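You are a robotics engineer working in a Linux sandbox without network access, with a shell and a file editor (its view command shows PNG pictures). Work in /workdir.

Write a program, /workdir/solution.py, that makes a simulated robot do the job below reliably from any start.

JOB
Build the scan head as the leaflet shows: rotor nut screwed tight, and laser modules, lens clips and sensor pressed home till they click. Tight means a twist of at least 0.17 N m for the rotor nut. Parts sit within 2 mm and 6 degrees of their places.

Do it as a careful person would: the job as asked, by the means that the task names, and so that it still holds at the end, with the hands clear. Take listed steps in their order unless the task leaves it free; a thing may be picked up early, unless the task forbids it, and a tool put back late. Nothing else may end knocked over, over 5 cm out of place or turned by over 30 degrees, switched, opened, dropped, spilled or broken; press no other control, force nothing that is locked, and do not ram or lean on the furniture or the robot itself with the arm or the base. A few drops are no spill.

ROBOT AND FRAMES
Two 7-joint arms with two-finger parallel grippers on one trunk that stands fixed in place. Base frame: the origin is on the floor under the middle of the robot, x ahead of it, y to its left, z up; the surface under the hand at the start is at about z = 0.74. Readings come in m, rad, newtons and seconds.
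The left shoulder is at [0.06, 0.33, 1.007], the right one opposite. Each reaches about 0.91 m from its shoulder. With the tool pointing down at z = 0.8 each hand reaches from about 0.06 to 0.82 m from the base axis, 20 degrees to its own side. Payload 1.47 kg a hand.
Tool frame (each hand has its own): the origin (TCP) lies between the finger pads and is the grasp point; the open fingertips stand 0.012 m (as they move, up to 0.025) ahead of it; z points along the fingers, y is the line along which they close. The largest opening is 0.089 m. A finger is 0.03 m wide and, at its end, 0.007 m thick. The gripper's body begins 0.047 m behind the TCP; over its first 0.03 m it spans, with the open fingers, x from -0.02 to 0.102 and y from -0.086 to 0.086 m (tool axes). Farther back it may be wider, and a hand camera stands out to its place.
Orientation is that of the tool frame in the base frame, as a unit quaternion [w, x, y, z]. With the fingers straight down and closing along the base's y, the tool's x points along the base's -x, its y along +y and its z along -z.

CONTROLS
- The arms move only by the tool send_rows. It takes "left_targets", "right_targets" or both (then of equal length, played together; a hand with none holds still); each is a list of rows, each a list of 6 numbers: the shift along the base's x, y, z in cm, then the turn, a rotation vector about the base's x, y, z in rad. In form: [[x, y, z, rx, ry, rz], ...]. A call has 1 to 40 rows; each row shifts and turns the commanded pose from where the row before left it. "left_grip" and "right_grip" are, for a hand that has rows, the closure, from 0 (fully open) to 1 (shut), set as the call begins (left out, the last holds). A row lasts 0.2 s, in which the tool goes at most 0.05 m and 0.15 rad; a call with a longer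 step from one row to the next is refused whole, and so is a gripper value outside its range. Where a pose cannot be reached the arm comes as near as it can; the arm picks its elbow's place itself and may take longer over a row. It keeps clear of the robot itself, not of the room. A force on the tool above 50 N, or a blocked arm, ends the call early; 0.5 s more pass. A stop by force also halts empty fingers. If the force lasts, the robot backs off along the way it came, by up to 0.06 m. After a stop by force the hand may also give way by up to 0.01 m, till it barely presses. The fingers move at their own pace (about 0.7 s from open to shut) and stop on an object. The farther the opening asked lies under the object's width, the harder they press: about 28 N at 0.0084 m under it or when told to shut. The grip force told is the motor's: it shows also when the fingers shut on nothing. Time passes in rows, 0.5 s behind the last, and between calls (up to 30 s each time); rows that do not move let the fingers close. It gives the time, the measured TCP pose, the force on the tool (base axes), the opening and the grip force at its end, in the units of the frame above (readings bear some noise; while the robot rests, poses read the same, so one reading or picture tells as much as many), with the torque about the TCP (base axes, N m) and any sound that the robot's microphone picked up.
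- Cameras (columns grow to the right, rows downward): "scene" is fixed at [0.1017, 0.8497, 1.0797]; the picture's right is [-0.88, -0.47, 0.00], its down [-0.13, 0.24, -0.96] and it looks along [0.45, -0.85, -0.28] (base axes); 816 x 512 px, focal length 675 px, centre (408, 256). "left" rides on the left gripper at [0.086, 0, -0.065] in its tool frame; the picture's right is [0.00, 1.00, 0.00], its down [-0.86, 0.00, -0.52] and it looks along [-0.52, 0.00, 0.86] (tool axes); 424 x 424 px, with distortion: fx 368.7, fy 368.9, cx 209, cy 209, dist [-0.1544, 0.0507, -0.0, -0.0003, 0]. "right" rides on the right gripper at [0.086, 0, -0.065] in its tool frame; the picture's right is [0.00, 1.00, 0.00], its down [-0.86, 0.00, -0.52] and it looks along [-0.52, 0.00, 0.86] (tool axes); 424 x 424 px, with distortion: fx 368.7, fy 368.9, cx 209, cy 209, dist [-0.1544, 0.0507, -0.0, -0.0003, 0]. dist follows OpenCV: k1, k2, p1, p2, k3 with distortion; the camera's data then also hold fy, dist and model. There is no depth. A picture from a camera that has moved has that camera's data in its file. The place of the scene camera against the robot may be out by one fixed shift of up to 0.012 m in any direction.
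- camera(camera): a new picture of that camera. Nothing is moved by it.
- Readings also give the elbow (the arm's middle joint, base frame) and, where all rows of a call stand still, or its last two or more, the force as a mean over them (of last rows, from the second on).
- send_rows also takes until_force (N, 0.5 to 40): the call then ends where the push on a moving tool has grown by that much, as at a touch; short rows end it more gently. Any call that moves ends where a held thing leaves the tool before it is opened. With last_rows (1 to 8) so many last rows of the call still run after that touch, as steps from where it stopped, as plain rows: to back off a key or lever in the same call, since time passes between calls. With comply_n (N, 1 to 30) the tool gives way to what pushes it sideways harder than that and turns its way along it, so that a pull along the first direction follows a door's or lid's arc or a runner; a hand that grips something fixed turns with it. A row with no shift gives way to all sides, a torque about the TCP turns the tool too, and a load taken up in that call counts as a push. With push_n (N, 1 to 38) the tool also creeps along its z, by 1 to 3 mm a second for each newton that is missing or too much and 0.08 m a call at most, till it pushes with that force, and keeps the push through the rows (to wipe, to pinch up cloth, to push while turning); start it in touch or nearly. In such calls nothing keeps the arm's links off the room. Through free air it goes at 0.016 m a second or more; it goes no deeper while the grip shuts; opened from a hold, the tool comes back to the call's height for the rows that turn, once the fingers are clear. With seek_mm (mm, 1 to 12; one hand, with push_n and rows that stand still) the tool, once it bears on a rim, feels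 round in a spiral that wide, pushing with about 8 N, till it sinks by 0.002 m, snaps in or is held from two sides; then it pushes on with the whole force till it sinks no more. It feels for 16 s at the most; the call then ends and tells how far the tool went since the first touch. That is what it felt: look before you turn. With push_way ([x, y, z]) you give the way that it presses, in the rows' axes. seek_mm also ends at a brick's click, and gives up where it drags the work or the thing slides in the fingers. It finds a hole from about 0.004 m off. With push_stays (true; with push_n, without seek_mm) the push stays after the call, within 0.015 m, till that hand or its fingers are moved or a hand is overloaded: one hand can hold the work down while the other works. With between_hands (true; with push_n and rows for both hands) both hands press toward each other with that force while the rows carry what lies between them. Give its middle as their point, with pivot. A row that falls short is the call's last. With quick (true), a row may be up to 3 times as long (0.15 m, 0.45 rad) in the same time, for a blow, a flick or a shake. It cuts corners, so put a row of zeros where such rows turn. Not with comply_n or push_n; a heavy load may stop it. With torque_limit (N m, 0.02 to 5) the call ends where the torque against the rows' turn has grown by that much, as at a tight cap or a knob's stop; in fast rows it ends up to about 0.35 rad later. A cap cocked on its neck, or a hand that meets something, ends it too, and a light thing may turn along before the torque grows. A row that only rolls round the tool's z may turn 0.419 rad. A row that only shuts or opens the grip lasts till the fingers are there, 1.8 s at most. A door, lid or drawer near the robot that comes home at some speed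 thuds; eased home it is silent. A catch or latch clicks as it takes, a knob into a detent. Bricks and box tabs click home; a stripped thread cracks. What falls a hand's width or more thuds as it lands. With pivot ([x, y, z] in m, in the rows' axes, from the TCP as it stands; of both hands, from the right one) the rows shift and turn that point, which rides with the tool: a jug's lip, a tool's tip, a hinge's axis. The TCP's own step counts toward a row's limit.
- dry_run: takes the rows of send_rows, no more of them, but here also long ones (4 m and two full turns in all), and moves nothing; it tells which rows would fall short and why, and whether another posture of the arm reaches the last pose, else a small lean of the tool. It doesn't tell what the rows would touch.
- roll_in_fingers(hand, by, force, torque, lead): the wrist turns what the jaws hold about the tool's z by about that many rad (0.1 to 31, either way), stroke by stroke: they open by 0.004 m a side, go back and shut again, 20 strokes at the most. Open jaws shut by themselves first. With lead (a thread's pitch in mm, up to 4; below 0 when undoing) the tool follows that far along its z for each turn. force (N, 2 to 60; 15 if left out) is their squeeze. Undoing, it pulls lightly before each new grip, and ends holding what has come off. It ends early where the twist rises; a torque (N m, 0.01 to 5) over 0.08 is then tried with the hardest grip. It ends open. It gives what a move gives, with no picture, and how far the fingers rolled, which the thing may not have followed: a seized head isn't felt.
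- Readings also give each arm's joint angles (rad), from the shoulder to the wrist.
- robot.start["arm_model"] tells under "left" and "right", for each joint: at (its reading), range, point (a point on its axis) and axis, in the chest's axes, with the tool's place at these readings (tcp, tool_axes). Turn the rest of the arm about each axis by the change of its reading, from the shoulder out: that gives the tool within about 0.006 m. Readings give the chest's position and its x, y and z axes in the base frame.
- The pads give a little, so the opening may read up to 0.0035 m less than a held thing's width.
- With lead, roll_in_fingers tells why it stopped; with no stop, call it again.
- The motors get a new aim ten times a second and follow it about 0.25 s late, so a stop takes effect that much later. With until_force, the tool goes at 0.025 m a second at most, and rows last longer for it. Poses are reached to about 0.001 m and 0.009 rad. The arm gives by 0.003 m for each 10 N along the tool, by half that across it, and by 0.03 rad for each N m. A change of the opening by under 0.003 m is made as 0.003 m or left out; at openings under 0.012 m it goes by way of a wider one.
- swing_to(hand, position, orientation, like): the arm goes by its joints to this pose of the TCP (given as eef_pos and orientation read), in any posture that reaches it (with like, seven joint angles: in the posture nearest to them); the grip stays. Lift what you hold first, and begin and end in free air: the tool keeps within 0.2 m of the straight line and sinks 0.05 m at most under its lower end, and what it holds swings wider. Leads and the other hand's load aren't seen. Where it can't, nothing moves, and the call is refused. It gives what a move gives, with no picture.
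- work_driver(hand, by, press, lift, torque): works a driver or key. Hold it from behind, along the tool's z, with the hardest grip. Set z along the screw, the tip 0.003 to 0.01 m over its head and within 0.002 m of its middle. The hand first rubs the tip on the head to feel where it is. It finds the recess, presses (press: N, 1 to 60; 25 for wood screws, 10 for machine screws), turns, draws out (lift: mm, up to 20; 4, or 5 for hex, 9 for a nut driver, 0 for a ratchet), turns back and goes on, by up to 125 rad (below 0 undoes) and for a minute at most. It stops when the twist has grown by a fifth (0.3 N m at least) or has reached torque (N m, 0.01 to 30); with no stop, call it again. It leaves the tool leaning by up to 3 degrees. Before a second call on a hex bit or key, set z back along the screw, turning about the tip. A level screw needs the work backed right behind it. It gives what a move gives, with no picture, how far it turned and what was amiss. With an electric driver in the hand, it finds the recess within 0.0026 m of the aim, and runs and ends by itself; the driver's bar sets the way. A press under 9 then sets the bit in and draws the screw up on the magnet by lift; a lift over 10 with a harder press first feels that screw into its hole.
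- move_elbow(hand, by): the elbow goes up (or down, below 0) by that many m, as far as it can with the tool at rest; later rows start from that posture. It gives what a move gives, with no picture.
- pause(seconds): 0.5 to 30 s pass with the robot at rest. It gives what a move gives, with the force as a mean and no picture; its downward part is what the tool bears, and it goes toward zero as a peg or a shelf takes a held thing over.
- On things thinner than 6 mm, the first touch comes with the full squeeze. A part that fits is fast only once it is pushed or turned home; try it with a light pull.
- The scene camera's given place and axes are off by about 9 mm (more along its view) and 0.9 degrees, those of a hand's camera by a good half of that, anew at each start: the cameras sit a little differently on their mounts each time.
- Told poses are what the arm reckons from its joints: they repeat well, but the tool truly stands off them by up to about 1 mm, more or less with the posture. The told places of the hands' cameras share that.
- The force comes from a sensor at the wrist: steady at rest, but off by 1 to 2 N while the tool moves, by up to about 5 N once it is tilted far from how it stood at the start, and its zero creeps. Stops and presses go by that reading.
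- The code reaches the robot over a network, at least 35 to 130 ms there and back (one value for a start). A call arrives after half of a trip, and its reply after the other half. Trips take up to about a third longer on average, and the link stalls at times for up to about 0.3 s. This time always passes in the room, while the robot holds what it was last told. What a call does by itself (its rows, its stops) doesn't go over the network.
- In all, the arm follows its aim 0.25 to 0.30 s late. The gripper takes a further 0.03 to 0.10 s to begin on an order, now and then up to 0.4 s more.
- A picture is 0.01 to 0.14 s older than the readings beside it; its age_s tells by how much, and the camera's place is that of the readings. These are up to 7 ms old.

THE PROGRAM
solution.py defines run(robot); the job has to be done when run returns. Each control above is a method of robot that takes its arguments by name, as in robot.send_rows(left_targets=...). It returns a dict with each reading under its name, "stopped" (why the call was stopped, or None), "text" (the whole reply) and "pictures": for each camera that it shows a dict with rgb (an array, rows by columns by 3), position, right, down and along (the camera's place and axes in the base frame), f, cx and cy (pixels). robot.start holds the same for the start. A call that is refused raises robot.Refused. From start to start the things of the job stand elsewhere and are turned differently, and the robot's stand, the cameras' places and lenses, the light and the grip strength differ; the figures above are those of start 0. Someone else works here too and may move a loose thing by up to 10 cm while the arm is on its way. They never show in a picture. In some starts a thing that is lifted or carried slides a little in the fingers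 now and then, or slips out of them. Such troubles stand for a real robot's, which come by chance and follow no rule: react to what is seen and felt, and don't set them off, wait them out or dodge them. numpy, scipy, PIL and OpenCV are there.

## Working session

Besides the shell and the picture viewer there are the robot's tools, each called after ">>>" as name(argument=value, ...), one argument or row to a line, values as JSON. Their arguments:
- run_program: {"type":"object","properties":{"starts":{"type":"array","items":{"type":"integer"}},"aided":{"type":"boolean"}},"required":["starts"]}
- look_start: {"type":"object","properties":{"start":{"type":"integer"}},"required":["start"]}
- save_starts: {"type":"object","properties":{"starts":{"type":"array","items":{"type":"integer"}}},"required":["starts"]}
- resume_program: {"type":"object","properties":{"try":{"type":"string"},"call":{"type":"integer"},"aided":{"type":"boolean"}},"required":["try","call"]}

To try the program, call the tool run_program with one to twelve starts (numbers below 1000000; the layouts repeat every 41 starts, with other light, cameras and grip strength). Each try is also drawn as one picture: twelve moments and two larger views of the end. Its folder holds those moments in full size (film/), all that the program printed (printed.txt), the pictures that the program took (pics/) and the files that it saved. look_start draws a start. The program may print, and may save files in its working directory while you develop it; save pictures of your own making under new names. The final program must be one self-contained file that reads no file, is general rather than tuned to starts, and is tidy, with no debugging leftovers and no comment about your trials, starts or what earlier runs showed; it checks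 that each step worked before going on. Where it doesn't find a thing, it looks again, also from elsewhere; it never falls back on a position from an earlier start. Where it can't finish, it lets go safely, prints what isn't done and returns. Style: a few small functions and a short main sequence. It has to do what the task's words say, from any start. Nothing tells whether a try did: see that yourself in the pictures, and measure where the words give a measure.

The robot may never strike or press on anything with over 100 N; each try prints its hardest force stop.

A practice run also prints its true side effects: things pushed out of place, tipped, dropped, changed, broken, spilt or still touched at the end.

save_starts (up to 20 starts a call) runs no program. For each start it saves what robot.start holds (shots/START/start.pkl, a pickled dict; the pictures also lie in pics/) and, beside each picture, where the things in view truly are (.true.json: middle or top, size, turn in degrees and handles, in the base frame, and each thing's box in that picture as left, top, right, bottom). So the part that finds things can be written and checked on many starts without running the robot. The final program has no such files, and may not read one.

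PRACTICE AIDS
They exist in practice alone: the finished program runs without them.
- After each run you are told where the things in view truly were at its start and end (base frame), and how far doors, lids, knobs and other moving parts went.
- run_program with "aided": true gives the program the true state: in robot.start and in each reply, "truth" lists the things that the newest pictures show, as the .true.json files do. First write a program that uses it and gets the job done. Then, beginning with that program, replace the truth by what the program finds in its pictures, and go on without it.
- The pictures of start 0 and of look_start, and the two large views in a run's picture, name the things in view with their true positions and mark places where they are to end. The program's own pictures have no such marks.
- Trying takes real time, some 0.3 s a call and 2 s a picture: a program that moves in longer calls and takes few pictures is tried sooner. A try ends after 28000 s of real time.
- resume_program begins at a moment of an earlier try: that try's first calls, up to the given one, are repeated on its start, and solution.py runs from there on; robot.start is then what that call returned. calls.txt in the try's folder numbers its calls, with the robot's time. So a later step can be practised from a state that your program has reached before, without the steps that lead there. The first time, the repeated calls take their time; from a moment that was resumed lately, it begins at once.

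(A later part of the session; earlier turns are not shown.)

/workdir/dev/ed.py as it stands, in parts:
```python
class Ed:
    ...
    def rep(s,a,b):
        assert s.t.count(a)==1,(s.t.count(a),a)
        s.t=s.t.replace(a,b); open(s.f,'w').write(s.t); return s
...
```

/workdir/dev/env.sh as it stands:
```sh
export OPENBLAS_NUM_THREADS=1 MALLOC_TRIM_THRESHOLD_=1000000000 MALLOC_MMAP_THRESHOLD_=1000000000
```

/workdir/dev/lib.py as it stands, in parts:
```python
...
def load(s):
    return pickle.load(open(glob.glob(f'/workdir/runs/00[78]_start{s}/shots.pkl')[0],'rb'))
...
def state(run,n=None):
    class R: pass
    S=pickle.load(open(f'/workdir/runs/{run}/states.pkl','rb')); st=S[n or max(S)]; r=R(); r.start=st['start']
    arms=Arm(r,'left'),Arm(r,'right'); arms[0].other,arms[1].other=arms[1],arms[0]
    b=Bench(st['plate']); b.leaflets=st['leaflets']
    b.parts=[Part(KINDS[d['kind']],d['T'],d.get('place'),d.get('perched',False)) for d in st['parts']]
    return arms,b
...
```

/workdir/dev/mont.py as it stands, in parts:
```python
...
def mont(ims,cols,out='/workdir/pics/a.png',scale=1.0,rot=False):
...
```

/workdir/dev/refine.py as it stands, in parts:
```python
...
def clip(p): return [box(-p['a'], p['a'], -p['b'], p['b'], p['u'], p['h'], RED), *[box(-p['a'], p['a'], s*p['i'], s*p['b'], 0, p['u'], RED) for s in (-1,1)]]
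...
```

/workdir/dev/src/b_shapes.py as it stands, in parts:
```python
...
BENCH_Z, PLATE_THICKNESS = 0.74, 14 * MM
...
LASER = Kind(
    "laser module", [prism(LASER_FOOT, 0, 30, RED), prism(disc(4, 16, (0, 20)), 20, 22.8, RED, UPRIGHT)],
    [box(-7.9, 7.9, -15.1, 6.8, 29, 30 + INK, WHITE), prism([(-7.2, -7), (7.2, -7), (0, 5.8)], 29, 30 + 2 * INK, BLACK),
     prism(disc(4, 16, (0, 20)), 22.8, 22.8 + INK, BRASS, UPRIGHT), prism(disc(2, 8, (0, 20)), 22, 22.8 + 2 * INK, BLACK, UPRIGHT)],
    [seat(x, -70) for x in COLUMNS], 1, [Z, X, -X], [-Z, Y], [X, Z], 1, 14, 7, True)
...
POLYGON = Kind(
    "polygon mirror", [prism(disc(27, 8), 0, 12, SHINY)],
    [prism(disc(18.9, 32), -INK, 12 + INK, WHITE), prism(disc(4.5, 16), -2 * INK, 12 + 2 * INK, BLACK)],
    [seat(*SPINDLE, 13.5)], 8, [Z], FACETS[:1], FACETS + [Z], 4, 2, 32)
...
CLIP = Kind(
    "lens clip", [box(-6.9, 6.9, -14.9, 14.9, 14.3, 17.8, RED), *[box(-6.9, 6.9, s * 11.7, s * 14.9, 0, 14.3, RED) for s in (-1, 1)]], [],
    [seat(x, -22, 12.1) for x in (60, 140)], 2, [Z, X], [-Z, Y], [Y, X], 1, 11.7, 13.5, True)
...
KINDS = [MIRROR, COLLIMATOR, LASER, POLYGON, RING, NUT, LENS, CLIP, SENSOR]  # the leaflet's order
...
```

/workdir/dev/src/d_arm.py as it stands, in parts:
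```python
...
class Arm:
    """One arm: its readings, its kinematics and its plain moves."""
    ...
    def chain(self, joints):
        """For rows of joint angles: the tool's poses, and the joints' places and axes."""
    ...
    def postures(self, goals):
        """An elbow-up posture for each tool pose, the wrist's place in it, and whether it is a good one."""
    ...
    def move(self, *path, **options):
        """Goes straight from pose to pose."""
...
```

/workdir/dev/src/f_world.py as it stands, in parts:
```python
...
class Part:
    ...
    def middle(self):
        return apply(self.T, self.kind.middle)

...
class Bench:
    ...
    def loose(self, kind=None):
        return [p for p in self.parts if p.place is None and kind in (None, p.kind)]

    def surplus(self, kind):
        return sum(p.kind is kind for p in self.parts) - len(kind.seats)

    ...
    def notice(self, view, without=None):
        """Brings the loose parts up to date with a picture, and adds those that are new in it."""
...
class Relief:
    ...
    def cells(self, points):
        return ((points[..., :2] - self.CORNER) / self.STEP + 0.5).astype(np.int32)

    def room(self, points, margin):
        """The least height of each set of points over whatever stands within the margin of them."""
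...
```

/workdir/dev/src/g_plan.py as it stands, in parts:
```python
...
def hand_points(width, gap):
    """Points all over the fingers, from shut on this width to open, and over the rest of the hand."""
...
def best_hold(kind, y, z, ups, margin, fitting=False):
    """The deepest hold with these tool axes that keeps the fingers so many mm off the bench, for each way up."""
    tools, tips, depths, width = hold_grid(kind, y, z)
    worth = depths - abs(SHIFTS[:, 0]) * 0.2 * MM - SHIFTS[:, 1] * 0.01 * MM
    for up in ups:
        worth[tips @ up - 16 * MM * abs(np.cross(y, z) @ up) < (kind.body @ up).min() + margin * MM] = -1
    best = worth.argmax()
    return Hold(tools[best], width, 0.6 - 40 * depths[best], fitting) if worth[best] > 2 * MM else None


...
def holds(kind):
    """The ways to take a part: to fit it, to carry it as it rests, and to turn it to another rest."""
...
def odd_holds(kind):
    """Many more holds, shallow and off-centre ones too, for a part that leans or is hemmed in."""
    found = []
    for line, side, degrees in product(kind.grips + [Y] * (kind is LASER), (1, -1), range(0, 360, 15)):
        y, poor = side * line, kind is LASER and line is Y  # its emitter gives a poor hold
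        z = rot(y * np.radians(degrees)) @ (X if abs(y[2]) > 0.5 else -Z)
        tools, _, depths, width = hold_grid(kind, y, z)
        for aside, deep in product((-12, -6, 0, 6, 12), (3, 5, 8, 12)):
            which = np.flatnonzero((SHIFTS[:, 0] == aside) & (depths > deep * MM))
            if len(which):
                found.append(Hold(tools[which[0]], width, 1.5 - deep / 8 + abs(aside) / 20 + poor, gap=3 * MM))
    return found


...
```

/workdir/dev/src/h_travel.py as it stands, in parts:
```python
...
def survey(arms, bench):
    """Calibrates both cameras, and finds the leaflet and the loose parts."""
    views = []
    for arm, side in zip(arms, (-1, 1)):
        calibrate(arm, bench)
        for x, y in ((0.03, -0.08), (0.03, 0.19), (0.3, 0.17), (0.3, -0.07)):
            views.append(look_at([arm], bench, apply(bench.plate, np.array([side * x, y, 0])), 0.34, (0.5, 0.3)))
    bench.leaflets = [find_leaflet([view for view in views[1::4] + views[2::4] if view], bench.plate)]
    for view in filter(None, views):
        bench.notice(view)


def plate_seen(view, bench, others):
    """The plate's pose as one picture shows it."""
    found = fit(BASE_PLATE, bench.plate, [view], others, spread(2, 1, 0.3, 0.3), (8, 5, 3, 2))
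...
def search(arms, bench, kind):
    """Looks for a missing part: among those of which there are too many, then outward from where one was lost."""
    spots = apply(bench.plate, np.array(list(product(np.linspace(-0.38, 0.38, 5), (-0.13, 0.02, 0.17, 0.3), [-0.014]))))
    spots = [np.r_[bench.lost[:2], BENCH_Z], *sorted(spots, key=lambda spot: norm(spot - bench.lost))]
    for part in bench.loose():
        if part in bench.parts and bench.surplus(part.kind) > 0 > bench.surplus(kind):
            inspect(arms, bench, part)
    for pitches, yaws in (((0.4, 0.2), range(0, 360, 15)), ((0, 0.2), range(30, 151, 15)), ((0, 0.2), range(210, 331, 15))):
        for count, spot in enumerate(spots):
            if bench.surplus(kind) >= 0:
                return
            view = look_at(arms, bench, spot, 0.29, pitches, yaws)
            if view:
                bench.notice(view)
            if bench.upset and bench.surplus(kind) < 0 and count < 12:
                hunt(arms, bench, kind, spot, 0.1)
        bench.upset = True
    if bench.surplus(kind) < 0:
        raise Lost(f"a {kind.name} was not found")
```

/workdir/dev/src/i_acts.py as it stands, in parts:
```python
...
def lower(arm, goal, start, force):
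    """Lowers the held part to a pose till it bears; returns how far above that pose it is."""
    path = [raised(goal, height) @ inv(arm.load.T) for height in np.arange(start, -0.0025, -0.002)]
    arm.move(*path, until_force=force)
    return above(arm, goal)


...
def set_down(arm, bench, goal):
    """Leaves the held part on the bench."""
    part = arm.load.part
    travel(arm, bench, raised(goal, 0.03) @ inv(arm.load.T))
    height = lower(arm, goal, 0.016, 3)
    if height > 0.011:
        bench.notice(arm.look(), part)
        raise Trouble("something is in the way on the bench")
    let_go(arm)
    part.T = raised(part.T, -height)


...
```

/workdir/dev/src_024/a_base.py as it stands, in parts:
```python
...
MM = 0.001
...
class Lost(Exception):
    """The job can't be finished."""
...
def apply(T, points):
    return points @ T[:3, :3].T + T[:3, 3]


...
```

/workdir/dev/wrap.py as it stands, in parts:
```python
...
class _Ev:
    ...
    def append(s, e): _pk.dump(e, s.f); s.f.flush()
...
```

```bash
cd /workdir/dev; . ./env.sh; cat > /tmp/e.py <<'EOF'
from ed import Ed
e=Ed('src/i_acts.py')
e.rep('''    height = lower(arm, goal, 0.016, 3)
''','''    height = lower(arm, goal, 0.016, 3)
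    if height > 2.5 * MM:  # a jolt of the arm can feel like a touch
        height = lower(arm, goal, height, 3)
''')
e=Ed('src/h_travel.py')
e.rep('''        bench.upset = True
    if bench.surplus(kind) < 0:
        raise Lost(f"a {kind.name} was not found")''','''        bench.upset = True''')
e=Ed('src/z_main.py')
e.rep('''    if bench.surplus(kind) < 0:
        search(arms, bench, kind)
''','''    if bench.surplus(kind) < 0:
        search(arms, bench, kind)
    if bench.surplus(kind) < 0:
        raise Lost(f"a {kind.name} was not found")
''')
e=Ed('src/h_travel.py')
e.rep('''    for view in filter(None, views):
        bench.notice(view)
''','''    for view in filter(None, views):
        bench.notice(view)
    for kind in KINDS:
        if bench.surplus(kind) < 0:
            search(arms, bench, kind)
''')
EOF
PYTHONPATH=. python /tmp/e.py; ./build.sh dev
```

```text
1616 ../solution.py
```

>>> run_program(
  starts=[33,34,35,36,37,38,39,41,42,43,44,45],
  aided=true,
)

```text
start 33: the program ran to its end; ended at 1782 s after 719 calls; force stops 0; side effects: none; picture: runs/026_start33/film.png
truly, at the start (base frame, m): collimator lens middle [0.459, 0.349, 0.756], turned 14.0 degrees; beam mirror middle [0.655, 0.14, 0.757], turned 38.0 degrees; collimator lens middle [0.662, 0.242, 0.756], turned -128.0 degrees; beam mirror middle [0.373, 0.342, 0.757], turned -163.0 degrees; collimator lens middle [0.38, 0.258, 0.756], turned -96.0 degrees; beam mirror middle [0.342, 0.107, 0.757], turned -43.0 degrees; collimator lens middle [0.451, 0.265, 0.756], turned -178.0 degrees; beam mirror middle [0.46, 0.214, 0.757], turned 65.0 degrees; polygon mirror middle [0.353, -0.24, 0.746], turned 25.0 degrees; clamp ring middle [0.598, -0.26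, 0.744], turned 35.0 degrees; long scan lens middle [0.648, -0.396, 0.753], turned 90.0 degrees; laser module middle [0.728, 0.246, 0.75], turned -85.0 degrees; laser module middle [0.361, 0.18, 0.75], turned 93.0 degrees; laser module middle [0.574, 0.273, 0.75], turned -89.0 degrees; laser module middle [0.659, 0.004, 0.75], turned -114.0 degrees; rotor nut middle [0.525, -0.298, 0.748], turned 12.0 degrees
truly, at the end (base frame, m): beam mirror middle [0.545, 0.065, 0.771], turned -45.0 degrees; collimator lens middle [0.49, 0.015, 0.77], turned 90.0 degrees; beam mirror middle [0.545, -0.035, 0.771], turned -45.0 degrees; collimator lens middle [0.49, 0.065, 0.77], turned 90.0 degrees; beam mirror middle [0.545, 0.115, 0.771], turned -45.0 degrees; collimator lens middle [0.49, 0.115, 0.77], turned 90.0 degrees; polygon mirror middle [0.562, -0.125, 0.774], turned -90.0 degrees; clamp ring middle [0.562, -0.125, 0.784], turned 138.0 degrees; laser module middle [0.432, 0.015, 0.769], turned -90.0 degrees; laser module middle [0.431, 0.065, 0.77], turned -91.0 degrees; laser module middle [0.432, -0.035, 0.769], turned -90.0 degrees; rotor nut middle [0.562, -0.125, 0.796], turned 105.0 degrees; beam sensor middle [0.418, -0.163, 0.769], turned -90.0 degrees; filter bowl middle [0.48, -0.597, 0.827], turned -90.0 degrees; retaining nut middle [0.48, -0.597, 0.833], turned -90.0 degrees; clogged element middle [0.48, -0.597, 0.798], turned 90.0 degrees
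seated [4, 4, 4, 1, 1, 1, 1, 2, 1] real 2792

start 34: the simulator could not run this start; take another

start 35: the simulator could not run this start; take another

start 36: the program ran to its end; ended at 1769 s after 726 calls; force stops 0; side effects: none; picture: runs/026_start36/film.png
truly, at the start (base frame, m): collimator lens middle [0.437, -0.253, 0.756], turned 105.0 degrees; beam mirror middle [0.645, 0.071, 0.757], turned 25.0 degrees; collimator lens middle [0.64, 0.132, 0.756], turned 173.0 degrees; beam mirror middle [0.768, -0.253, 0.757], turned -24.0 degrees; collimator lens middle [0.589, 0.184, 0.756], turned -156.0 degrees; beam mirror middle [0.741, -0.06, 0.757], turned -171.0 degrees; collimator lens middle [0.478, 0.03, 0.756], turned -21.0 degrees; beam mirror middle [0.439, -0.026, 0.757], turned 18.0 degrees; polygon mirror middle [0.772, -0.461, 0.746], turned 126.0 degrees; clamp ring middle [0.495, -0.407, 0.744], turned -92.0 degrees; long scan lens middle [0.467, -0.486, 0.753], turned 30.0 degrees; laser module middle [0.507, 0.163, 0.755], turned -74.0 degrees; laser module middle [0.754, 0.067, 0.75], turned -26.0 degrees; laser module middle [0.551, 0.101, 0.75], turned 83.0 degrees; laser module middle [0.479, 0.089, 0.75], turned -51.0 degrees; rotor nut middle [0.735, -0.332, 0.748], turned -91.0 degrees
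truly, at the end (base frame, m): collimator lens middle [0.59, -0.185, 0.77], turned 90.0 degrees; beam mirror middle [0.645, -0.135, 0.771], turned -46.0 degrees; collimator lens middle [0.59, -0.085, 0.77], turned -90.0 degrees; beam mirror middle [0.645, -0.185, 0.771], turned -46.0 degrees; collimator lens middle [0.59, -0.135, 0.77], turned -90.0 degrees; beam mirror middle [0.645, -0.035, 0.771], turned -45.0 degrees; collimator lens middle [0.59, -0.035, 0.77], turned 90.0 degrees; beam mirror middle [0.645, -0.085, 0.771], turned -45.0 degrees; polygon mirror middle [0.662, -0.275, 0.774], turned 0.0 degrees; clamp ring middle [0.662, -0.275, 0.784], turned 26.0 degrees; long scan lens middle [0.578, -0.27, 0.767], turned -90.0 degrees; laser module middle [0.532, -0.035, 0.769], turned -90.0 degrees; laser module middle [0.531, -0.185, 0.769], turned -90.0 degrees; laser module middle [0.532, -0.085, 0.769], turned -90.0 degrees; laser module middle [0.531, -0.135, 0.769], turned -90.0 degrees; rotor nut middle [0.662, -0.275, 0.796], turned -8.0 degrees
seated [4, 4, 4, 1, 1, 1, 1, 2, 1] real 2839

start 37: the program ran to its end; ended at 1604 s after 659 calls; force stops 0; side effects: none; picture: runs/026_start37/film.png
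truly, at the start (base frame, m): collimator lens middle [0.599, 0.179, 0.756], turned 34.0 degrees; beam mirror middle [0.644, 0.194, 0.757], turned -144.0 degrees; collimator lens middle [0.519, 0.233, 0.756], turned -22.0 degrees; beam mirror middle [0.454, 0.182, 0.757], turned -95.0 degrees; collimator lens middle [0.532, 0.19, 0.756], turned 81.0 degrees; beam mirror middle [0.631, 0.248, 0.757], turned -46.0 degrees; collimator lens middle [0.33, 0.139, 0.756], turned 103.0 degrees; beam mirror middle [0.667, 0.125, 0.757], turned -61.0 degrees; polygon mirror middle [0.747, -0.313, 0.746], turned 114.0 degrees; clamp ring middle [0.339, -0.109, 0.744], turned 61.0 degrees; long scan lens middle [0.485, -0.283, 0.753], turned 154.0 degrees; laser module middle [0.418, 0.274, 0.75], turned 80.0 degrees; laser module middle [0.493, 0.293, 0.75], turned 19.0 degrees; laser module middle [0.743, 0.249, 0.75], turned 48.0 degrees; laser module middle [0.619, 0.325, 0.75], turned -34.0 degrees; rotor nut middle [0.632, -0.276, 0.748], turned -78.0 degrees
truly, at the end (base frame, m): collimator lens middle [0.49, 0.115, 0.77], turned -90.0 degrees; beam mirror middle [0.544, 0.015, 0.771], turned -45.0 degrees; collimator lens middle [0.49, -0.035, 0.77], turned 90.0 degrees; beam mirror middle [0.545, 0.115, 0.771], turned -45.0 degrees; collimator lens middle [0.49, 0.015, 0.77], turned 90.0 degrees; beam mirror middle [0.544, -0.035, 0.771], turned -45.0 degrees; collimator lens middle [0.49, 0.065, 0.77], turned -90.0 degrees; beam mirror middle [0.545, 0.065, 0.771], turned -45.0 degrees; polygon mirror middle [0.562, -0.125, 0.774], turned -90.0 degrees; clamp ring middle [0.562, -0.125, 0.784], turned 175.0 degrees; long scan lens middle [0.478, -0.12, 0.767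], turned -90.0 degrees; laser module middle [0.432, 0.115, 0.769], turned -90.0 degrees; laser module middle [0.432, 0.065, 0.769], turned -90.0 degrees; laser module middle [0.432, 0.015, 0.769], turned -90.0 degrees; laser module middle [0.431, -0.035, 0.769], turned -90.0 degrees; rotor nut middle [0.562, -0.125, 0.796], turned 11.0 degrees
seated [4, 4, 4, 1, 1, 1, 1, 2, 1] real 2682

start 38: the program ran to its end; ended at 2003 s after 817 calls; force stops 0; side effects: none; picture: runs/026_start38/film.png
truly, at the start (base frame, m): collimator lens middle [0.791, 0.212, 0.756], turned 154.0 degrees; beam mirror middle [0.739, 0.09, 0.757], turned -159.0 degrees; collimator lens middle [0.592, 0.15, 0.756], turned -67.0 degrees; beam mirror middle [0.44, -0.029, 0.757], turned -74.0 degrees; collimator lens middle [0.748, 0.174, 0.756], turned 111.0 degrees; beam mirror middle [0.738, -0.03, 0.757], turned -154.0 degrees; collimator lens middle [0.444, 0.096, 0.756], turned -53.0 degrees; beam mirror middle [0.782, 0.261, 0.757], turned 95.0 degrees; polygon mirror middle [0.732, -0.467, 0.746], turned -78.0 degrees; clamp ring middle [0.559, -0.272, 0.744], turned -7.0 degrees; long scan lens middle [0.749, -0.231, 0.753], turned 83.0 degrees; laser module middle [0.496, 0.136, 0.75], turned -5.0 degrees; laser module middle [0.651, 0.193, 0.75], turned -34.0 degrees; laser module middle [0.451, 0.04, 0.75], turned -104.0 degrees; laser module middle [0.432, 0.179, 0.75], turned -7.0 degrees; rotor nut middle [0.471, -0.332, 0.748], turned 169.0 degrees
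truly, at the end (base frame, m): collimator lens middle [0.589, -0.085, 0.77], turned 89.0 degrees; beam mirror middle [0.645, 0.065, 0.771], turned -45.0 degrees; collimator lens middle [0.59, 0.065, 0.77], turned 90.0 degrees; beam mirror middle [0.644, -0.085, 0.771], turned -46.0 degrees; collimator lens middle [0.59, -0.035, 0.77], turned 90.0 degrees; beam mirror middle [0.644, -0.035, 0.771], turned -45.0 degrees; collimator lens middle [0.59, 0.015, 0.77], turned 90.0 degrees; beam mirror middle [0.645, 0.014, 0.771], turned -45.0 degrees; polygon mirror middle [0.661, -0.175, 0.774], turned 178.0 degrees; clamp ring middle [0.661, -0.175, 0.784], turned 44.0 degrees; long scan lens middle [0.577, -0.17, 0.767], turned -90.0 degrees; laser module middle [0.531, 0.015, 0.769], turned -90.0 degrees; laser module middle [0.531, -0.035, 0.769], turned -90.0 degrees; laser module middle [0.531, 0.065, 0.769], turned -91.0 degrees; laser module middle [0.531, -0.085, 0.77], turned -91.0 degrees; rotor nut middle [0.661, -0.175, 0.796], turned -91.0 degrees
seated [4, 4, 4, 1, 1, 1, 1, 2, 1] real 2921

start 39: the program ran to its end; ended at 1836 s after 728 calls; force stops 0; side effects: none; picture: runs/026_start39/film.png
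truly, at the start (base frame, m): collimator lens middle [0.538, 0.097, 0.756], turned -132.0 degrees; beam mirror middle [0.35, -0.128, 0.757], turned 122.0 degrees; collimator lens middle [0.487, 0.124, 0.756], turned -141.0 degrees; beam mirror middle [0.359, 0.169, 0.757], turned -97.0 degrees; collimator lens middle [0.681, -0.23, 0.756], turned 114.0 degrees; beam mirror middle [0.596, 0.173, 0.757], turned -170.0 degrees; collimator lens middle [0.484, 0.07, 0.756], turned 49.0 degrees; beam mirror middle [0.637, 0.171, 0.757], turned -97.0 degrees; polygon mirror middle [0.539, -0.421, 0.746], turned -26.0 degrees; clamp ring middle [0.351, -0.333, 0.744], turned -10.0 degrees; long scan lens middle [0.416, -0.398, 0.753], turned -17.0 degrees; laser module middle [0.693, 0.093, 0.75], turned -9.0 degrees; laser module middle [0.693, -0.066, 0.75], turned 30.0 degrees; laser module middle [0.426, 0.055, 0.75], turned 113.0 degrees; laser module middle [0.362, 0.09, 0.75], turned -78.0 degrees; rotor nut middle [0.723, -0.151, 0.748], turned 84.0 degrees
truly, at the end (base frame, m): collimator lens middle [0.49, -0.085, 0.77], turned 90.0 degrees; beam mirror middle [0.545, -0.136, 0.771], turned -45.0 degrees; collimator lens middle [0.49, -0.135, 0.77], turned 89.0 degrees; beam mirror middle [0.545, -0.185, 0.771], turned -45.0 degrees; collimator lens middle [0.49, -0.185, 0.77], turned -90.0 degrees; beam mirror middle [0.545, -0.035, 0.771], turned -45.0 degrees; collimator lens middle [0.49, -0.035, 0.77], turned -90.0 degrees; beam mirror middle [0.545, -0.085, 0.771], turned -45.0 degrees; polygon mirror middle [0.561, -0.275, 0.774], turned -135.0 degrees; clamp ring middle [0.562, -0.276, 0.784], turned 90.0 degrees; long scan lens middle [0.477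, -0.27, 0.767], turned 90.0 degrees; laser module middle [0.431, -0.185, 0.769], turned -90.0 degrees; laser module middle [0.431, -0.085, 0.769], turned -90.0 degrees; laser module middle [0.432, -0.035, 0.769], turned -91.0 degrees; laser module middle [0.431, -0.135, 0.769], turned -90.0 degrees; rotor nut middle [0.561, -0.275, 0.796], turned 177.0 degrees
seated [4, 4, 4, 1, 1, 1, 1, 2, 1] real 3183

start 41: the program ran to its end; ended at 1692 s after 687 calls; force stops 0; side effects: none; picture: runs/026_start41/film.png
truly, at the start (base frame, m): collimator lens middle [0.319, 0.276, 0.756], turned -169.0 degrees; beam mirror middle [0.499, 0.381, 0.757], turned 56.0 degrees; collimator lens middle [0.24, 0.176, 0.756], turned 94.0 degrees; beam mirror middle [0.588, 0.023, 0.757], turned -124.0 degrees; collimator lens middle [0.557, 0.19, 0.756], turned -3.0 degrees; beam mirror middle [0.578, 0.065, 0.757], turned 0.0 degrees; collimator lens middle [0.405, 0.356, 0.756], turned 149.0 degrees; beam mirror middle [0.605, 0.156, 0.757], turned 11.0 degrees; polygon mirror middle [0.289, -0.193, 0.746], turned -94.0 degrees; clamp ring middle [0.25, -0.026, 0.744], turned -175.0 degrees; long scan lens middle [0.394, -0.151, 0.753], turned -62.0 degrees; laser module middle [0.344, 0.348, 0.75], turned 34.0 degrees; laser module middle [0.702, 0.305, 0.75], turned -136.0 degrees; laser module middle [0.581, 0.262, 0.75], turned -44.0 degrees; laser module middle [0.258, 0.355, 0.75], turned -103.0 degrees; rotor nut middle [0.493, -0.135, 0.748], turned 56.0 degrees
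truly, at the end (base frame, m): collimator lens middle [0.39, 0.115, 0.77], turned -90.0 degrees; beam mirror middle [0.445, 0.215, 0.771], turned -45.0 degrees; collimator lens middle [0.39, 0.165, 0.77], turned -90.0 degrees; beam mirror middle [0.445, 0.115, 0.771], turned -45.0 degrees; collimator lens middle [0.39, 0.215, 0.77], turned -90.0 degrees; collimator lens middle [0.39, 0.065, 0.77], turned -90.0 degrees; beam mirror middle [0.445, 0.165, 0.771], turned -45.0 degrees; long scan lens middle [0.378, -0.02, 0.767], turned 90.0 degrees; laser module middle [0.331, 0.065, 0.769], turned -90.0 degrees; laser module middle [0.332, 0.115, 0.769], turned -90.0 degrees; laser module middle [0.332, 0.215, 0.769], turned -90.0 degrees; laser module middle [0.332, 0.165, 0.769], turned -90.0 degrees; lens clip middle [0.378, -0.06, 0.775], turned -90.0 degrees; lens clip middle [0.258, -0.315, 0.747], turned -49.0 degrees; beam sensor middle [0.631, -0.243, 0.749], turned 178.0 degrees; filter bowl middle [0.38, -0.497, 0.827], turned -90.0 degrees
Stopped: a lens clip could not be put in. Not put in: lens clip, sensor
seated [4, 4, 4, 1, 1, 1, 1, 1, 0] real 2677

start 42: the program ran to its end; ended at 2349 s after 972 calls; force stops 0; side effects: none; picture: runs/026_start42/film.png
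truly, at the start (base frame, m): collimator lens middle [0.413, 0.057, 0.756], turned 10.0 degrees; beam mirror middle [0.376, 0.171, 0.757], turned -20.0 degrees; collimator lens middle [0.714, -0.034, 0.756], turned -166.0 degrees; beam mirror middle [0.448, 0.1, 0.757], turned 153.0 degrees; collimator lens middle [0.689, -0.183, 0.756], turned 68.0 degrees; beam mirror middle [0.635, 0.183, 0.757], turned -98.0 degrees; collimator lens middle [0.752, 0.007, 0.756], turned -106.0 degrees; beam mirror middle [0.465, 0.155, 0.757], turned 116.0 degrees; polygon mirror middle [0.415, -0.387, 0.746], turned 61.0 degrees; clamp ring middle [0.405, -0.513, 0.744], turned -33.0 degrees; long scan lens middle [0.38, -0.113, 0.753], turned 113.0 degrees; laser module middle [0.561, 0.253, 0.75], turned 115.0 degrees; laser module middle [0.529, 0.111, 0.75], turned 130.0 degrees; laser module middle [0.661, 0.126, 0.75], turned -122.0 degrees; laser module middle [0.806, 0.253, 0.75], turned -4.0 degrees; rotor nut middle [0.651, -0.314, 0.748], turned -85.0 degrees
truly, at the end (base frame, m): collimator lens middle [0.54, 0.015, 0.77], turned -90.0 degrees; beam mirror middle [0.595, -0.135, 0.771], turned -45.0 degrees; collimator lens middle [0.54, -0.085, 0.77], turned 90.0 degrees; beam mirror middle [0.595, 0.015, 0.771], turned -45.0 degrees; collimator lens middle [0.54, -0.135, 0.77], turned -90.0 degrees; beam mirror middle [0.595, -0.085, 0.771], turned -45.0 degrees; collimator lens middle [0.54, -0.035, 0.77], turned 90.0 degrees; beam mirror middle [0.595, -0.035, 0.771], turned -46.0 degrees; polygon mirror middle [0.612, -0.225, 0.774], turned -45.0 degrees; clamp ring middle [0.612, -0.225, 0.784], turned 88.0 degrees; long scan lens middle [0.528,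 -0.22, 0.767], turned -90.0 degrees; laser module middle [0.481, -0.085, 0.769], turned -90.0 degrees; laser module middle [0.482, 0.015, 0.769], turned -91.0 degrees; laser module middle [0.481, -0.035, 0.77], turned -90.0 degrees; laser module middle [0.481, -0.135, 0.769], turned -90.0 degrees; rotor nut middle [0.612, -0.225, 0.796], turned 26.0 degrees
seated [4, 4, 4, 1, 1, 1, 1, 2, 1] real 3412

start 43: the program ran to its end; ended at 1896 s after 734 calls; force stops 0; side effects: none; picture: runs/026_start43/film.png
truly, at the start (base frame, m): collimator lens middle [0.755, 0.132, 0.756], turned 15.0 degrees; beam mirror middle [0.543, 0.316, 0.757], turned 49.0 degrees; collimator lens middle [0.532, 0.267, 0.756], turned 167.0 degrees; beam mirror middle [0.756, 0.014, 0.757], turned -170.0 degrees; collimator lens middle [0.381, 0.282, 0.756], turned 82.0 degrees; beam mirror middle [0.783, 0.206, 0.757], turned -77.0 degrees; collimator lens middle [0.468, 0.285, 0.756], turned 133.0 degrees; beam mirror middle [0.641, 0.186, 0.757], turned 177.0 degrees; polygon mirror middle [0.444, -0.25, 0.746], turned 6.0 degrees; clamp ring middle [0.495, -0.329, 0.744], turned 49.0 degrees; long scan lens middle [0.596, -0.318, 0.753], turned 162.0 degrees; laser module middle [0.395, 0.203, 0.75], turned -112.0 degrees; laser module middle [0.521, 0.195, 0.75], turned -102.0 degrees; laser module middle [0.645, 0.373, 0.75], turned -101.0 degrees; laser module middle [0.691, 0.254, 0.75], turned -8.0 degrees; rotor nut middle [0.4, -0.348, 0.748], turned -24.0 degrees
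truly, at the end (base frame, m): collimator lens middle [0.54, 0.115, 0.77], turned -90.0 degrees; beam mirror middle [0.595, 0.015, 0.771], turned -45.0 degrees; collimator lens middle [0.54, 0.065, 0.77], turned -89.0 degrees; beam mirror middle [0.595, -0.035, 0.771], turned -45.0 degrees; collimator lens middle [0.54, -0.035, 0.77], turned -90.0 degrees; beam mirror middle [0.595, 0.065, 0.771], turned -45.0 degrees; collimator lens middle [0.54, 0.015, 0.77], turned -90.0 degrees; beam mirror middle [0.595, 0.115, 0.771], turned -45.0 degrees; polygon mirror middle [0.612, -0.125, 0.774], turned -90.0 degrees; clamp ring middle [0.612, -0.125, 0.784], turned 173.0 degrees; long scan lens middle [0.528, -0.12, 0.767], turned -90.0 degrees; laser module middle [0.481, 0.115, 0.769], turned -90.0 degrees; laser module middle [0.482, 0.065, 0.769], turned -90.0 degrees; laser module middle [0.481, -0.035, 0.769], turned -90.0 degrees; laser module middle [0.482, 0.015, 0.769], turned -90.0 degrees; rotor nut middle [0.612, -0.125, 0.796], turned 83.0 degrees
seated [4, 4, 4, 1, 1, 1, 1, 2, 1] real 3098

start 44: the simulator could not run this start; take another

start 45: the program ran to its end; ended at 1711 s after 704 calls; force stops 0; side effects: none; picture: runs/026_start45/film.png
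truly, at the start (base frame, m): collimator lens middle [0.451, 0.218, 0.756], turned -10.0 degrees; beam mirror middle [0.421, 0.375, 0.757], turned -19.0 degrees; collimator lens middle [0.409, 0.329, 0.756], turned -80.0 degrees; beam mirror middle [0.691, 0.228, 0.757], turned 84.0 degrees; collimator lens middle [0.586, 0.408, 0.756], turned 144.0 degrees; beam mirror middle [0.405, 0.046, 0.757], turned 135.0 degrees; collimator lens middle [0.702, -0.023, 0.756], turned -157.0 degrees; beam mirror middle [0.422, 0.274, 0.757], turned -111.0 degrees; polygon mirror middle [0.477, -0.22, 0.746], turned -145.0 degrees; clamp ring middle [0.599, -0.269, 0.744], turned -140.0 degrees; long scan lens middle [0.662, -0.277, 0.753], turned -81.0 degrees; laser module middle [0.61, 0.33, 0.75], turned -148.0 degrees; laser module middle [0.511, 0.33, 0.75], turned -84.0 degrees; laser module middle [0.686, 0.309, 0.75], turned 150.0 degrees; laser module middle [0.817, 0.249, 0.75], turned -152.0 degrees; rotor nut middle [0.557, -0.21, 0.748], turned 104.0 degrees
truly, at the end (base frame, m): collimator lens middle [0.54, 0.164, 0.77], turned -91.0 degrees; beam mirror middle [0.593, 0.014, 0.771], turned -46.0 degrees; collimator lens middle [0.539, 0.064, 0.77], turned 89.0 degrees; beam mirror middle [0.595, 0.163, 0.771], turned -46.0 degrees; collimator lens middle [0.538, 0.014, 0.77], turned -91.0 degrees; beam mirror middle [0.594, 0.064, 0.771], turned -46.0 degrees; collimator lens middle [0.539, 0.114, 0.77], turned -91.0 degrees; beam mirror middle [0.594, 0.114, 0.771], turned -46.0 degrees; polygon mirror middle [0.61, -0.076, 0.774], turned 90.0 degrees; clamp ring middle [0.609, -0.077, 0.784], turned -15.0 degrees; long scan lens middle [0.526,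 -0.071, 0.767], turned 89.0 degrees; laser module middle [0.481, 0.115, 0.769], turned -91.0 degrees; laser module middle [0.481, 0.165, 0.769], turned -91.0 degrees; laser module middle [0.48, 0.065, 0.769], turned -91.0 degrees; laser module middle [0.48, 0.015, 0.769], turned -91.0 degrees; rotor nut middle [0.609, -0.077, 0.796], turned -155.0 degrees
seated [4, 4, 4, 1, 1, 1, 1, 2, 1] real 2738
```

```bash
cd /workdir/dev; . ./env.sh; for s in 41 33 36 37 38 39 42 43 45; do echo == $s; python brief.py 026_start$s 0 900; done; ls ../runs/026_start34 ../runs/026_start44; tail -3 ../runs/026_start34/log.txt | cut -c1-200
```

```text
== 41
colli r0/0 w24 @240,176,756 up-0.0,-0.0,1.0>P1 | NOTRIGHT collimator lens 1 | =157
colli l0/0 w24 @556,191,756 up-0.0,-0.0,1.0>P0 | NOTRIGHT collimator lens 1 | =181
laser l25/25 w30 @257,355,750 up1.0,0.0,-0.0>340,313,750 | #342 swing_to REFUSED it found no way there; nothing moved { | laser l25/65 w30 @325,318,750 up1.0,-0.0,0.0>514,345,760 | laser l0/0 w20 @500,340,761 up0.0,1.0,0.0>493,343,760 | laser l25/65 w20 @488,358,761 up0.0,1.0,0.0>548,325,740 | laser l0/0 w20 @546,326,755 up0.0,-0.0,1.0>P1 | =413
None | WO | None | > making_room ['lens clip'] n=626  | WO | None | WO | None | > making_room ['lens clip'] n=628  | WO | None | WO | None | > making_room ['lens clip'] n=630  | WO | None | WO | None | > making_room ['lens clip'] n=632  | WO | None | WO | None | > making_room ['lens clip'] n=634  | WO | None | WO | None | > making_room ['lens clip'] n=636  | WO | None | WO | None | > making_room ['lens clip'] n=638  | WO | None | WO | None | > making_room ['lens clip'] n=640  | WO | None | WO | None | > making_room ['lens clip'] n=642  | WO | None | WO | None | > making_room ['lens clip'] n=644  | WO | None | WO | None | > making_room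 ['lens clip'] n=646  | WO | None | WO | None | > making_room ['lens clip'] n=648  | WO | None | WO | None | > making_room ['lens clip'] n=650  | WO | None | WO | None | > making_room ['lens clip'] n=652  | WO | None | WO | None | > making_room ['lens clip']
== 33
laser l25/65 w30 @574,273,750 up1.0,0.0,0.0>501,327,760 | pick a laser module doesn't lie as it seemed to | LOSE laser module [574 272 750] | HUNT laser module 0.025 None None | > search ['laser module'] n=314  | laser l0/0 w30 @728,246,750 up1.0,0.0,0.0>598,251,750 | laser l25/65 w30 @603,236,750 up1.0,0.0,0.0>527,322,760 | laser l25/65 w20 @515,313,761 up0.0,1.0,-0.0>499,309,740 | laser l0/0 w20 @499,308,755 up0.0,-0.0,1.0>P2 | =384
polyg r0/0 w50 @354,-240,746 up0.0,0.0,1.0>P0 | NOTRIGHT polygon mirror 1 | =470
None | WO | lens  r0/0 w30 @403,-392,747 up1.0,-0.0,-0.0>443,-319,747 | lens  l25/65 w30 @437,-312,747 up1.0,0.0,-0.0>490,-280,740 | lens  r0/0 w30 @491,-279,749 up0.0,0.0,1.0>P0 | =629
== 36
laser l0/0 w20 @507,163,755 up0.0,-0.0,1.0>P0 | pick a laser module doesn't lie as it seemed to | LOSE laser module [507 162 755] | HUNT laser module 0.025 None None | > search ['laser module'] n=257  | laser l25/25 w20 @572,144,755 up-0.0,-0.0,1.0>631,112,740 | laser l0/0 w20 @630,109,755 up0.0,0.0,1.0>P0 | =298
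== 37
None | WO | laser l0/0 w30 @742,249,750 up1.0,-0.0,-0.0>620,233,750 | laser r25/65 w30 @622,218,750 up1.0,0.0,0.0>523,257,760 | laser l25/65 w20 @522,272,761 up0.0,1.0,-0.0>506,315,740 | laser l0/0 w20 @507,314,755 up0.0,-0.0,1.0>P2 | =378
None | WO | None | > making_room ['polygon mirror'] n=435  | WO | None | WO | polyg r0/0 w50 @747,-313,746 up-0.0,0.0,1.0>629,-339,740 | polyg r0/0 w50 @629,-339,746 up-0.0,-0.0,1.0>P0 | =472
== 38
colli l0/0 w24 @748,173,756 up0.0,-0.0,1.0>P2 | NOTRIGHT collimator lens 1 | =229
colli l12/12 w14 @791,212,756 up-0.0,-0.0,1.0>734,261,740 | colli l0/0 w24 @734,261,756 up-0.0,-0.0,1.0>P3 | NOTRIGHT collimator lens 1 | =282
polyg r0/0 w50 @733,-466,746 up-0.0,-0.0,1.0>P0 | NOTRIGHT polygon mirror 1 | =552
== 39
laser r12/12 w30 @694,-68,750 up1.0,0.0,0.0>558,87,750 | laser l0/0 w30 @427,54,750 up1.0,-0.0,0.0>455,75,750 | #222 swin l 0 t=460 p=[431 61 819] F=[ 0.5 0.4 -0.6] M=[-0.0 | set_down stopped left hand: the held thing left the tool; th | LOSE laser module [431 61 800] | HUNT laser module 0.09 None None | > search ['laser module'] n=233  | laser l25/65 w30 @430,59,751 up1.0,-0.0,0.0>461,51,760 | laser r65/25 w20 @451,62,761 up0.0,1.0,-0.0>447,83,740 | laser l0/0 w20 @445,86,755 up0.0,-0.0,1.0>P0 | =292
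laser l0/0 w30 @546,98,750 up1.0,-0.0,-0.0>503,112,750 | laser l65/25 w30 @508,98,750 up1.0,0.0,0.0>509,101,760 | #319 swin l 0 t=706 p=[512 103 839] F=[ 0.7 -1.1 0.1] M=[ 0. | set_down stopped left hand: the held thing left the tool; th | LOSE laser module [501 115 823] | HUNT laser module 0.09 [572, 189, 755 ], [0., 0., 1.], False [ 2.23, -1.72, 0. ], 0 | laser l0/0 w20 @570,191,755 up-0.0,-0.0,1.0>P1 | =345
laser l12/12 w30 @692,93,750 up1.0,-0.0,0.0>600,99,750 | laser r25/65 w30 @605,85,751 up1.0,0.0,0.0>584,73,760 | laser l25/65 w20 @588,89,761 up-0.0,1.0,0.0>554,108,740 | #475 send l 2 {'until_force': 8} t=1133 p=[536 100 797 ] F=[ | set_down stopped in row 2 left hand: the held thing left the | LOSE laser module [552 107 785] | HUNT laser module 0.09 [557, 103 , 755 ], [0., 0., 1.], False [ 0.48, -0.3 , 0. ], 0 | laser l0/0 w20 @556,105,755 up-0.0,-0.0,1.0>P3 | =511
== 42
laser r65/25 w30 @529,111,750 up1.0,0.0,0.0>462,176,760 | laser l25/65 w20 @457,191,761 up-0.0,1.0,0.0>534,103,740 | #274 send l 4 t=542 p=[453 202 906 ] F=[-0.1 0.3 -0.6] M=[-0 | set_down stopped in row 4 left hand: the held thing left the | LOSE laser module [457 190 889] | HUNT laser module 0.09 [428, 171 , 750 ], [-1., 0., 0.], False [ 1.53, -0.7 , 0. ], 90 | laser l0/0 w30 @660,127,750 up1.0,0.0,0.0>570,155,750 | laser l25/65 w30 @556,149,750 up1.0,0.0,0.0>747,154,760 | laser l25/65 w20 @742,169,761 up0.0,1.0,-0.0>640,157,740 | laser l0/0 w20 @639,157,755 up0.0,0.0,1.0>P0 | #350 swin l 0 t=725 p=[639 157 850] F=[ 0.2 -0.1 -0.8] M=[0. | put_in stopped left hand: the held thing left the tool; the  | LOSE laser module [639 157 825] | HUNT laser module 0.09 [737, 78, 750 ], [1., 0., 0.], False [ 0.11, -1.39, 0. ], 90 | laser l65/25 w30 @426,173,750 up-1.0,0.0,0.0>465,104,760 | laser l25
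== 43
beam  r25/25 w12 @756,13,757 up0.0,0.0,1.0>715,-72,740 | #59 swing_to REFUSED it found no way there; nothing moved {' | #61 swing_to REFUSED it found no way there; nothing moved {' | set_down there is no free way | beam  r0/0 w12 @510,-239,757 up0.0,0.0,1.0>P3 | =85
colli l0/0 w24 @381,281,756 up-0.0,-0.0,1.0>P3 | #226 swin l 0 t=528 p=[435 230 867] F=[-0.1 -0.4 0.6] M=[ 0. | put_in stopped left hand: the held thing left the tool; the  | LOSE collimator lens [434 233 841] | HUNT collimator lens 0.09 [417, 250, 756 ], [0., 0., 1.], False [ 1.07, -0.67, 0. ], 0 | colli l0/0 w24 @416,250,756 up-0.0,-0.0,1.0>P3 | =254
laser l65/25 w30 @645,372,750 up1.0,0.0,0.0>591,326,760 | #439 send l 2 t=1063 p=[640 358 836] F=[-0.2 0.7 0.7] M=[-0. | set_down stopped in row 2 left hand: the held thing left the | LOSE laser module [644 372 819] | HUNT laser module 0.09 [661, 307, 750 ], [1., 0., 0.], False [-0.42, -0.98, 0. ], 90 | laser l65/25 w30 @661,307,750 up1.0,0.0,0.0>591,326,760 | laser l65/25 w20 @579,316,761 up0.0,1.0,-0.0>580,293,740 | laser l0/0 w20 @581,291,755 up-0.0,-0.0,1.0>P3 | =501
== 45
polyg r0/0 w50 @477,-221,746 up-0.0,-0.0,1.0>P0 | NOTRIGHT polygon mirror 1 | =448
lens  r25/65 w30 @676,-195,747 up1.0,0.0,-0.0>399,-228,740 | lens  r65/25 w30 @403,-219,747 up1.0,-0.0,0.0>482,-198,740 | pick the fingers missed a lens clip | LOSE lens clip [ 403 -218 746] | HUNT lens clip 0.025 [ 407, -219 , 746 ], [1., 0., 0.], False [-117, -108 , -28 ], 0 | lens  l65/25 w30 @403,-219,747 up1.0,0.0,-0.0>475,-216,740 | pick the fingers missed a lens clip | LOSE lens clip [ 403 -219 746] | HUNT lens clip 0.025 [ 407 , -219, 746 ], [1., 0., 0.], False [ 4.1 , -0.03, -0.1 ], 90 | lens  l25/65 w30 @404,-219,747 up1.0,0.0,-0.0>475,-216,740 | lens  r0/0 w30 @475,-218,749 up0.0,0.0,1.0>P0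 | =653
../runs/026_start34:
events.pkl
log.txt
pics
printed.txt
solution.py

../runs/026_start44:
events.pkl
log.txt
pics
printed.txt
solution.py
    fit[plate_seen] pic#378 share=1.00/78 moved=[-0.83  0.38  0.24  0.01  0.    0.06] 
    fit[plate_seen] pic#378 share=0.66/167 moved=[-0.43  0.1   0.25 -0.01  0.01  0.08] 
    fit[plate_seen] pic#378 share=0.42/606 moved=[-0.31  0.3   0.48 -0.08 -0.02  0.19] 
```

```bash
cd /workdir/dev; . ./env.sh; for s in 34 35 44; do echo == $s; python brief.py 026_start$s 0 500; grep "real=" ../runs/026_start$s/log.txt | tail -1;  tail -1 ../runs/026_start$s/log.txt | cut -c1-150; cat ../runs/026_start$s/printed.txt; ls -l --time-style=full-iso ../runs/026_start$s/log.txt; done; df -h /workdir | tail -1; free -m; du -sh ../runs cache
```

```text
== 34
laser l25/65 w30 @574,298,749 up1.0,0.0,0.0>560,304,760 | pick the fingers missed a laser module | LOSE laser module [574 298 749]
   > hunt ['laser module'] n=369 real=1538 cpu=238
    fit[plate_seen] pic#378 share=0.42/606 moved=[-0.31  0.3   0.48 -0.08 -0.02  0.19] 
-rw-r--r-- 1 agent agent 28318 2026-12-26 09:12:19.544733079 +0000 ../runs/026_start34/log.txt
== 35
laser l25/65 w30 @450,106,750 up1.0,-0.0,-0.0>696,157,760 | #291 send l 3 t=593 p=[460 110 861] F=[ 1.1 1. -0.1] M=[-0.1 | set_down stopped in row 3 left hand: the held thing left the | LOSE laser module [450 106 839] | HUNT laser module 0.09 [427, 153, 755 ], [ 0., 0., -1.], False [ 1.12, -0.28, 0. ], 180 | laser l25/65 w30 @591,159,750 up1.0,-0.0,0.0>583,124,760 | laser l25/65 w20 @578,139,761 up-0.0,1.0,-0.0>587,115,740 | laser l0/0 w20 @586,117,755 up0.0,-0.0,1.0>P1 | #352 send l 2 t=743 p=[
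   > hunt ['laser module'] n=355 real=1455 cpu=246
    fit[plate_seen] pic#364 share=0.67/704 moved=[-1.02 -0.3   1.16 -0.19  0.12  0.05] 
-rw-r--r-- 1 agent agent 29230 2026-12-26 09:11:08.680733079 +0000 ../runs/026_start35/log.txt
== 44
laser l12/12 w30 @658,180,749 up1.0,0.0,0.0>668,268,750 | laser l65/25 w30 @389,247,750 up1.0,0.0,0.0>613,377,760 | pick the fingers missed a laser module | LOSE laser module [389 246 749] | HUNT laser module 0.025 [389, 247, 750 ], [1., 0., 0.], False [0.76, 0.85, 0. ], 90 | laser l25/65 w30 @389,247,750 up1.0,0.0,0.0>600,321,760 | laser l25/65 w20 @590,333,761 up0.0,1.0,-0.0>628,368,740 | laser l0/0 w20 @628,367,755 up0.0,-0.0,1.0>P0 | =308
laser l65/25 w30 @654,262,750 up1.0,0.0,0.0>561,279,760 | pick a laser module doesn't lie as it seemed to | LOSE laser module [654 262 749] | HUNT laser module 0.025 None None | > search ['laser module'] n=325 
   > hunt ['laser module'] n=374 real=1525 cpu=241
    fit[plate_seen] pic#382 share=0.73/343 moved=[ 0.32 -0.27  0.5  -0.11 -0.18  0.14] 
-rw-r--r-- 1 agent agent 26064 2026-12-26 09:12:06.376733079 +0000 ../runs/026_start44/log.txt
/dev/vda        252G  8.9G   73G  11% /
               total        used        free      shared  buff/cache   available
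Mem:            3984         365        3443          13         411        3619
Swap:              0           0           0
6.4G	../runs
940M	cache
```

```bash
cd /workdir/dev; . ./env.sh; sed -i 's/return Hold(tools\[best\], width/return Hold(tools[best].copy(), width/; s/found.append(Hold(tools\[which\[0\]\], width/found.append(Hold(tools[which[0]].copy(), width/' src/g_plan.py; dmesg 2>/dev/null | tail -3; cat > t53.py <<'EOF'
from lib import *
def why(arms,b,p,options,slant):
    relief=b.relief(p); cnt={}
    for hold in options:
        T=p.T@hold.G; f,h=hand_points(hold.width,hold.gap)
        if not (T[2,2]<-.35 and abs(T[2,1])<slant): continue
        if relief.room(apply(T,f),1.5*MM)<=.3*MM: r='fingers'
        elif relief.room(apply(T,h),9*MM)<=3*MM: r='hand'
        else:
            r=[]
            for arm in arms:
                j,w,good=arm.postures(T[None]); j=j[0]; w=w[0]; err=norm(arm.chain(j[None])[0][0][:3,3]-T[:3,3]); s=norm(w-arm.shoulder)
                lim=np.minimum(j-arm.limits[:,0],arm.limits[:,1]-j)
                r.append('far' if s>.633 or err>MM else 'wx' if w[0]<=.14 else f'lim{lim.argmin()+1}' if lim.min()<=.14 else 'j6' if j[5]<=.25 else 'j1' if j[0]>=1.25 else 'j7' if abs(j[6])>=2.85 else 'wrist' if relief.room(w[None,None],.06)[0]<=.06 else 'OK')
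            r='/'.join(r)
        cnt[r]=cnt.get(r,0)+1
    return cnt
if __name__=='__main__':
  ims=[]
  for run,n,kind,at in (('026_start41',None,CLIP,(.258,-.315)),('026_start37',300,LASER,(.742,.249)),('026_start37',440,POLYGON,(.747,-.313)),('026_start33',560,CLIP,(.403,-.392))):
    S=pickle.load(open(f'/workdir/runs/{run}/states.pkl','rb')); n=max(k for k in S if k<=(n or 9999)); arms,b=state(run,n); p=min(b.loose(kind),key=lambda p:norm(p.middle[:2]-at))
    print(run,p.middle,apply(inv(b.plate),p.middle),p.T[2,:3],why(arms,b,p,holds(kind),.15),why(arms,b,p,odd_holds(kind),.7))
    r=b.relief(); im=cv2.applyColorMap((np.clip((r.maps[0]-BENCH_Z)/0.06,0,1)**0.6*255).astype('u1'),cv2.COLORMAP_VIRIDIS)[...,::-1]
    u,v=r.cells(p.middle); ims.append(cv2.resize(np.ascontiguousarray(im[v-85:v+85,u-85:u+85].transpose(1,0,2)[::-1,::-1]),None,fx=2,fy=2,interpolation=0))
  mont(ims,4)
EOF
python t53.py
```

```text
026_start41 [ 0.26 -0.31  0.75] [ 0.39 -0.14 -0.01] [ 1.  0. -0.] {'fingers': 12, 'hand': 16, 'far/lim4': 2, 'j1/lim4': 9, 'j1/wx': 1, 'wx/wx': 2} {'hand': 78, 'fingers': 190, 'far/lim4': 2, 'j1/lim4': 81, 'j1/wx': 5}
026_start37 [0.74 0.25 0.75] [-0.27  0.24 -0.  ] [-1.  0. -0.] {'far/far': 6, 'fingers': 10, 'hand': 12} {'hand': 251, 'OK/far': 34, 'fingers': 253, 'far/far': 81}
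026_start37 [ 0.75 -0.31  0.75] [ 0.29  0.25 -0.01] [-0. -0.  1.] {'hand': 77, 'far/far': 1, 'fingers': 6} {'hand': 508, 'fingers': 920, 'far/j6': 1, 'far/OK': 6, 'far/far': 5}
026_start33 [ 0.4  -0.39  0.75] [ 0.37 -0.1  -0.01] [ 1. -0. -0.] {'fingers': 32, 'hand': 10} {'fingers': 296, 'far/OK': 20, 'hand': 40}
```

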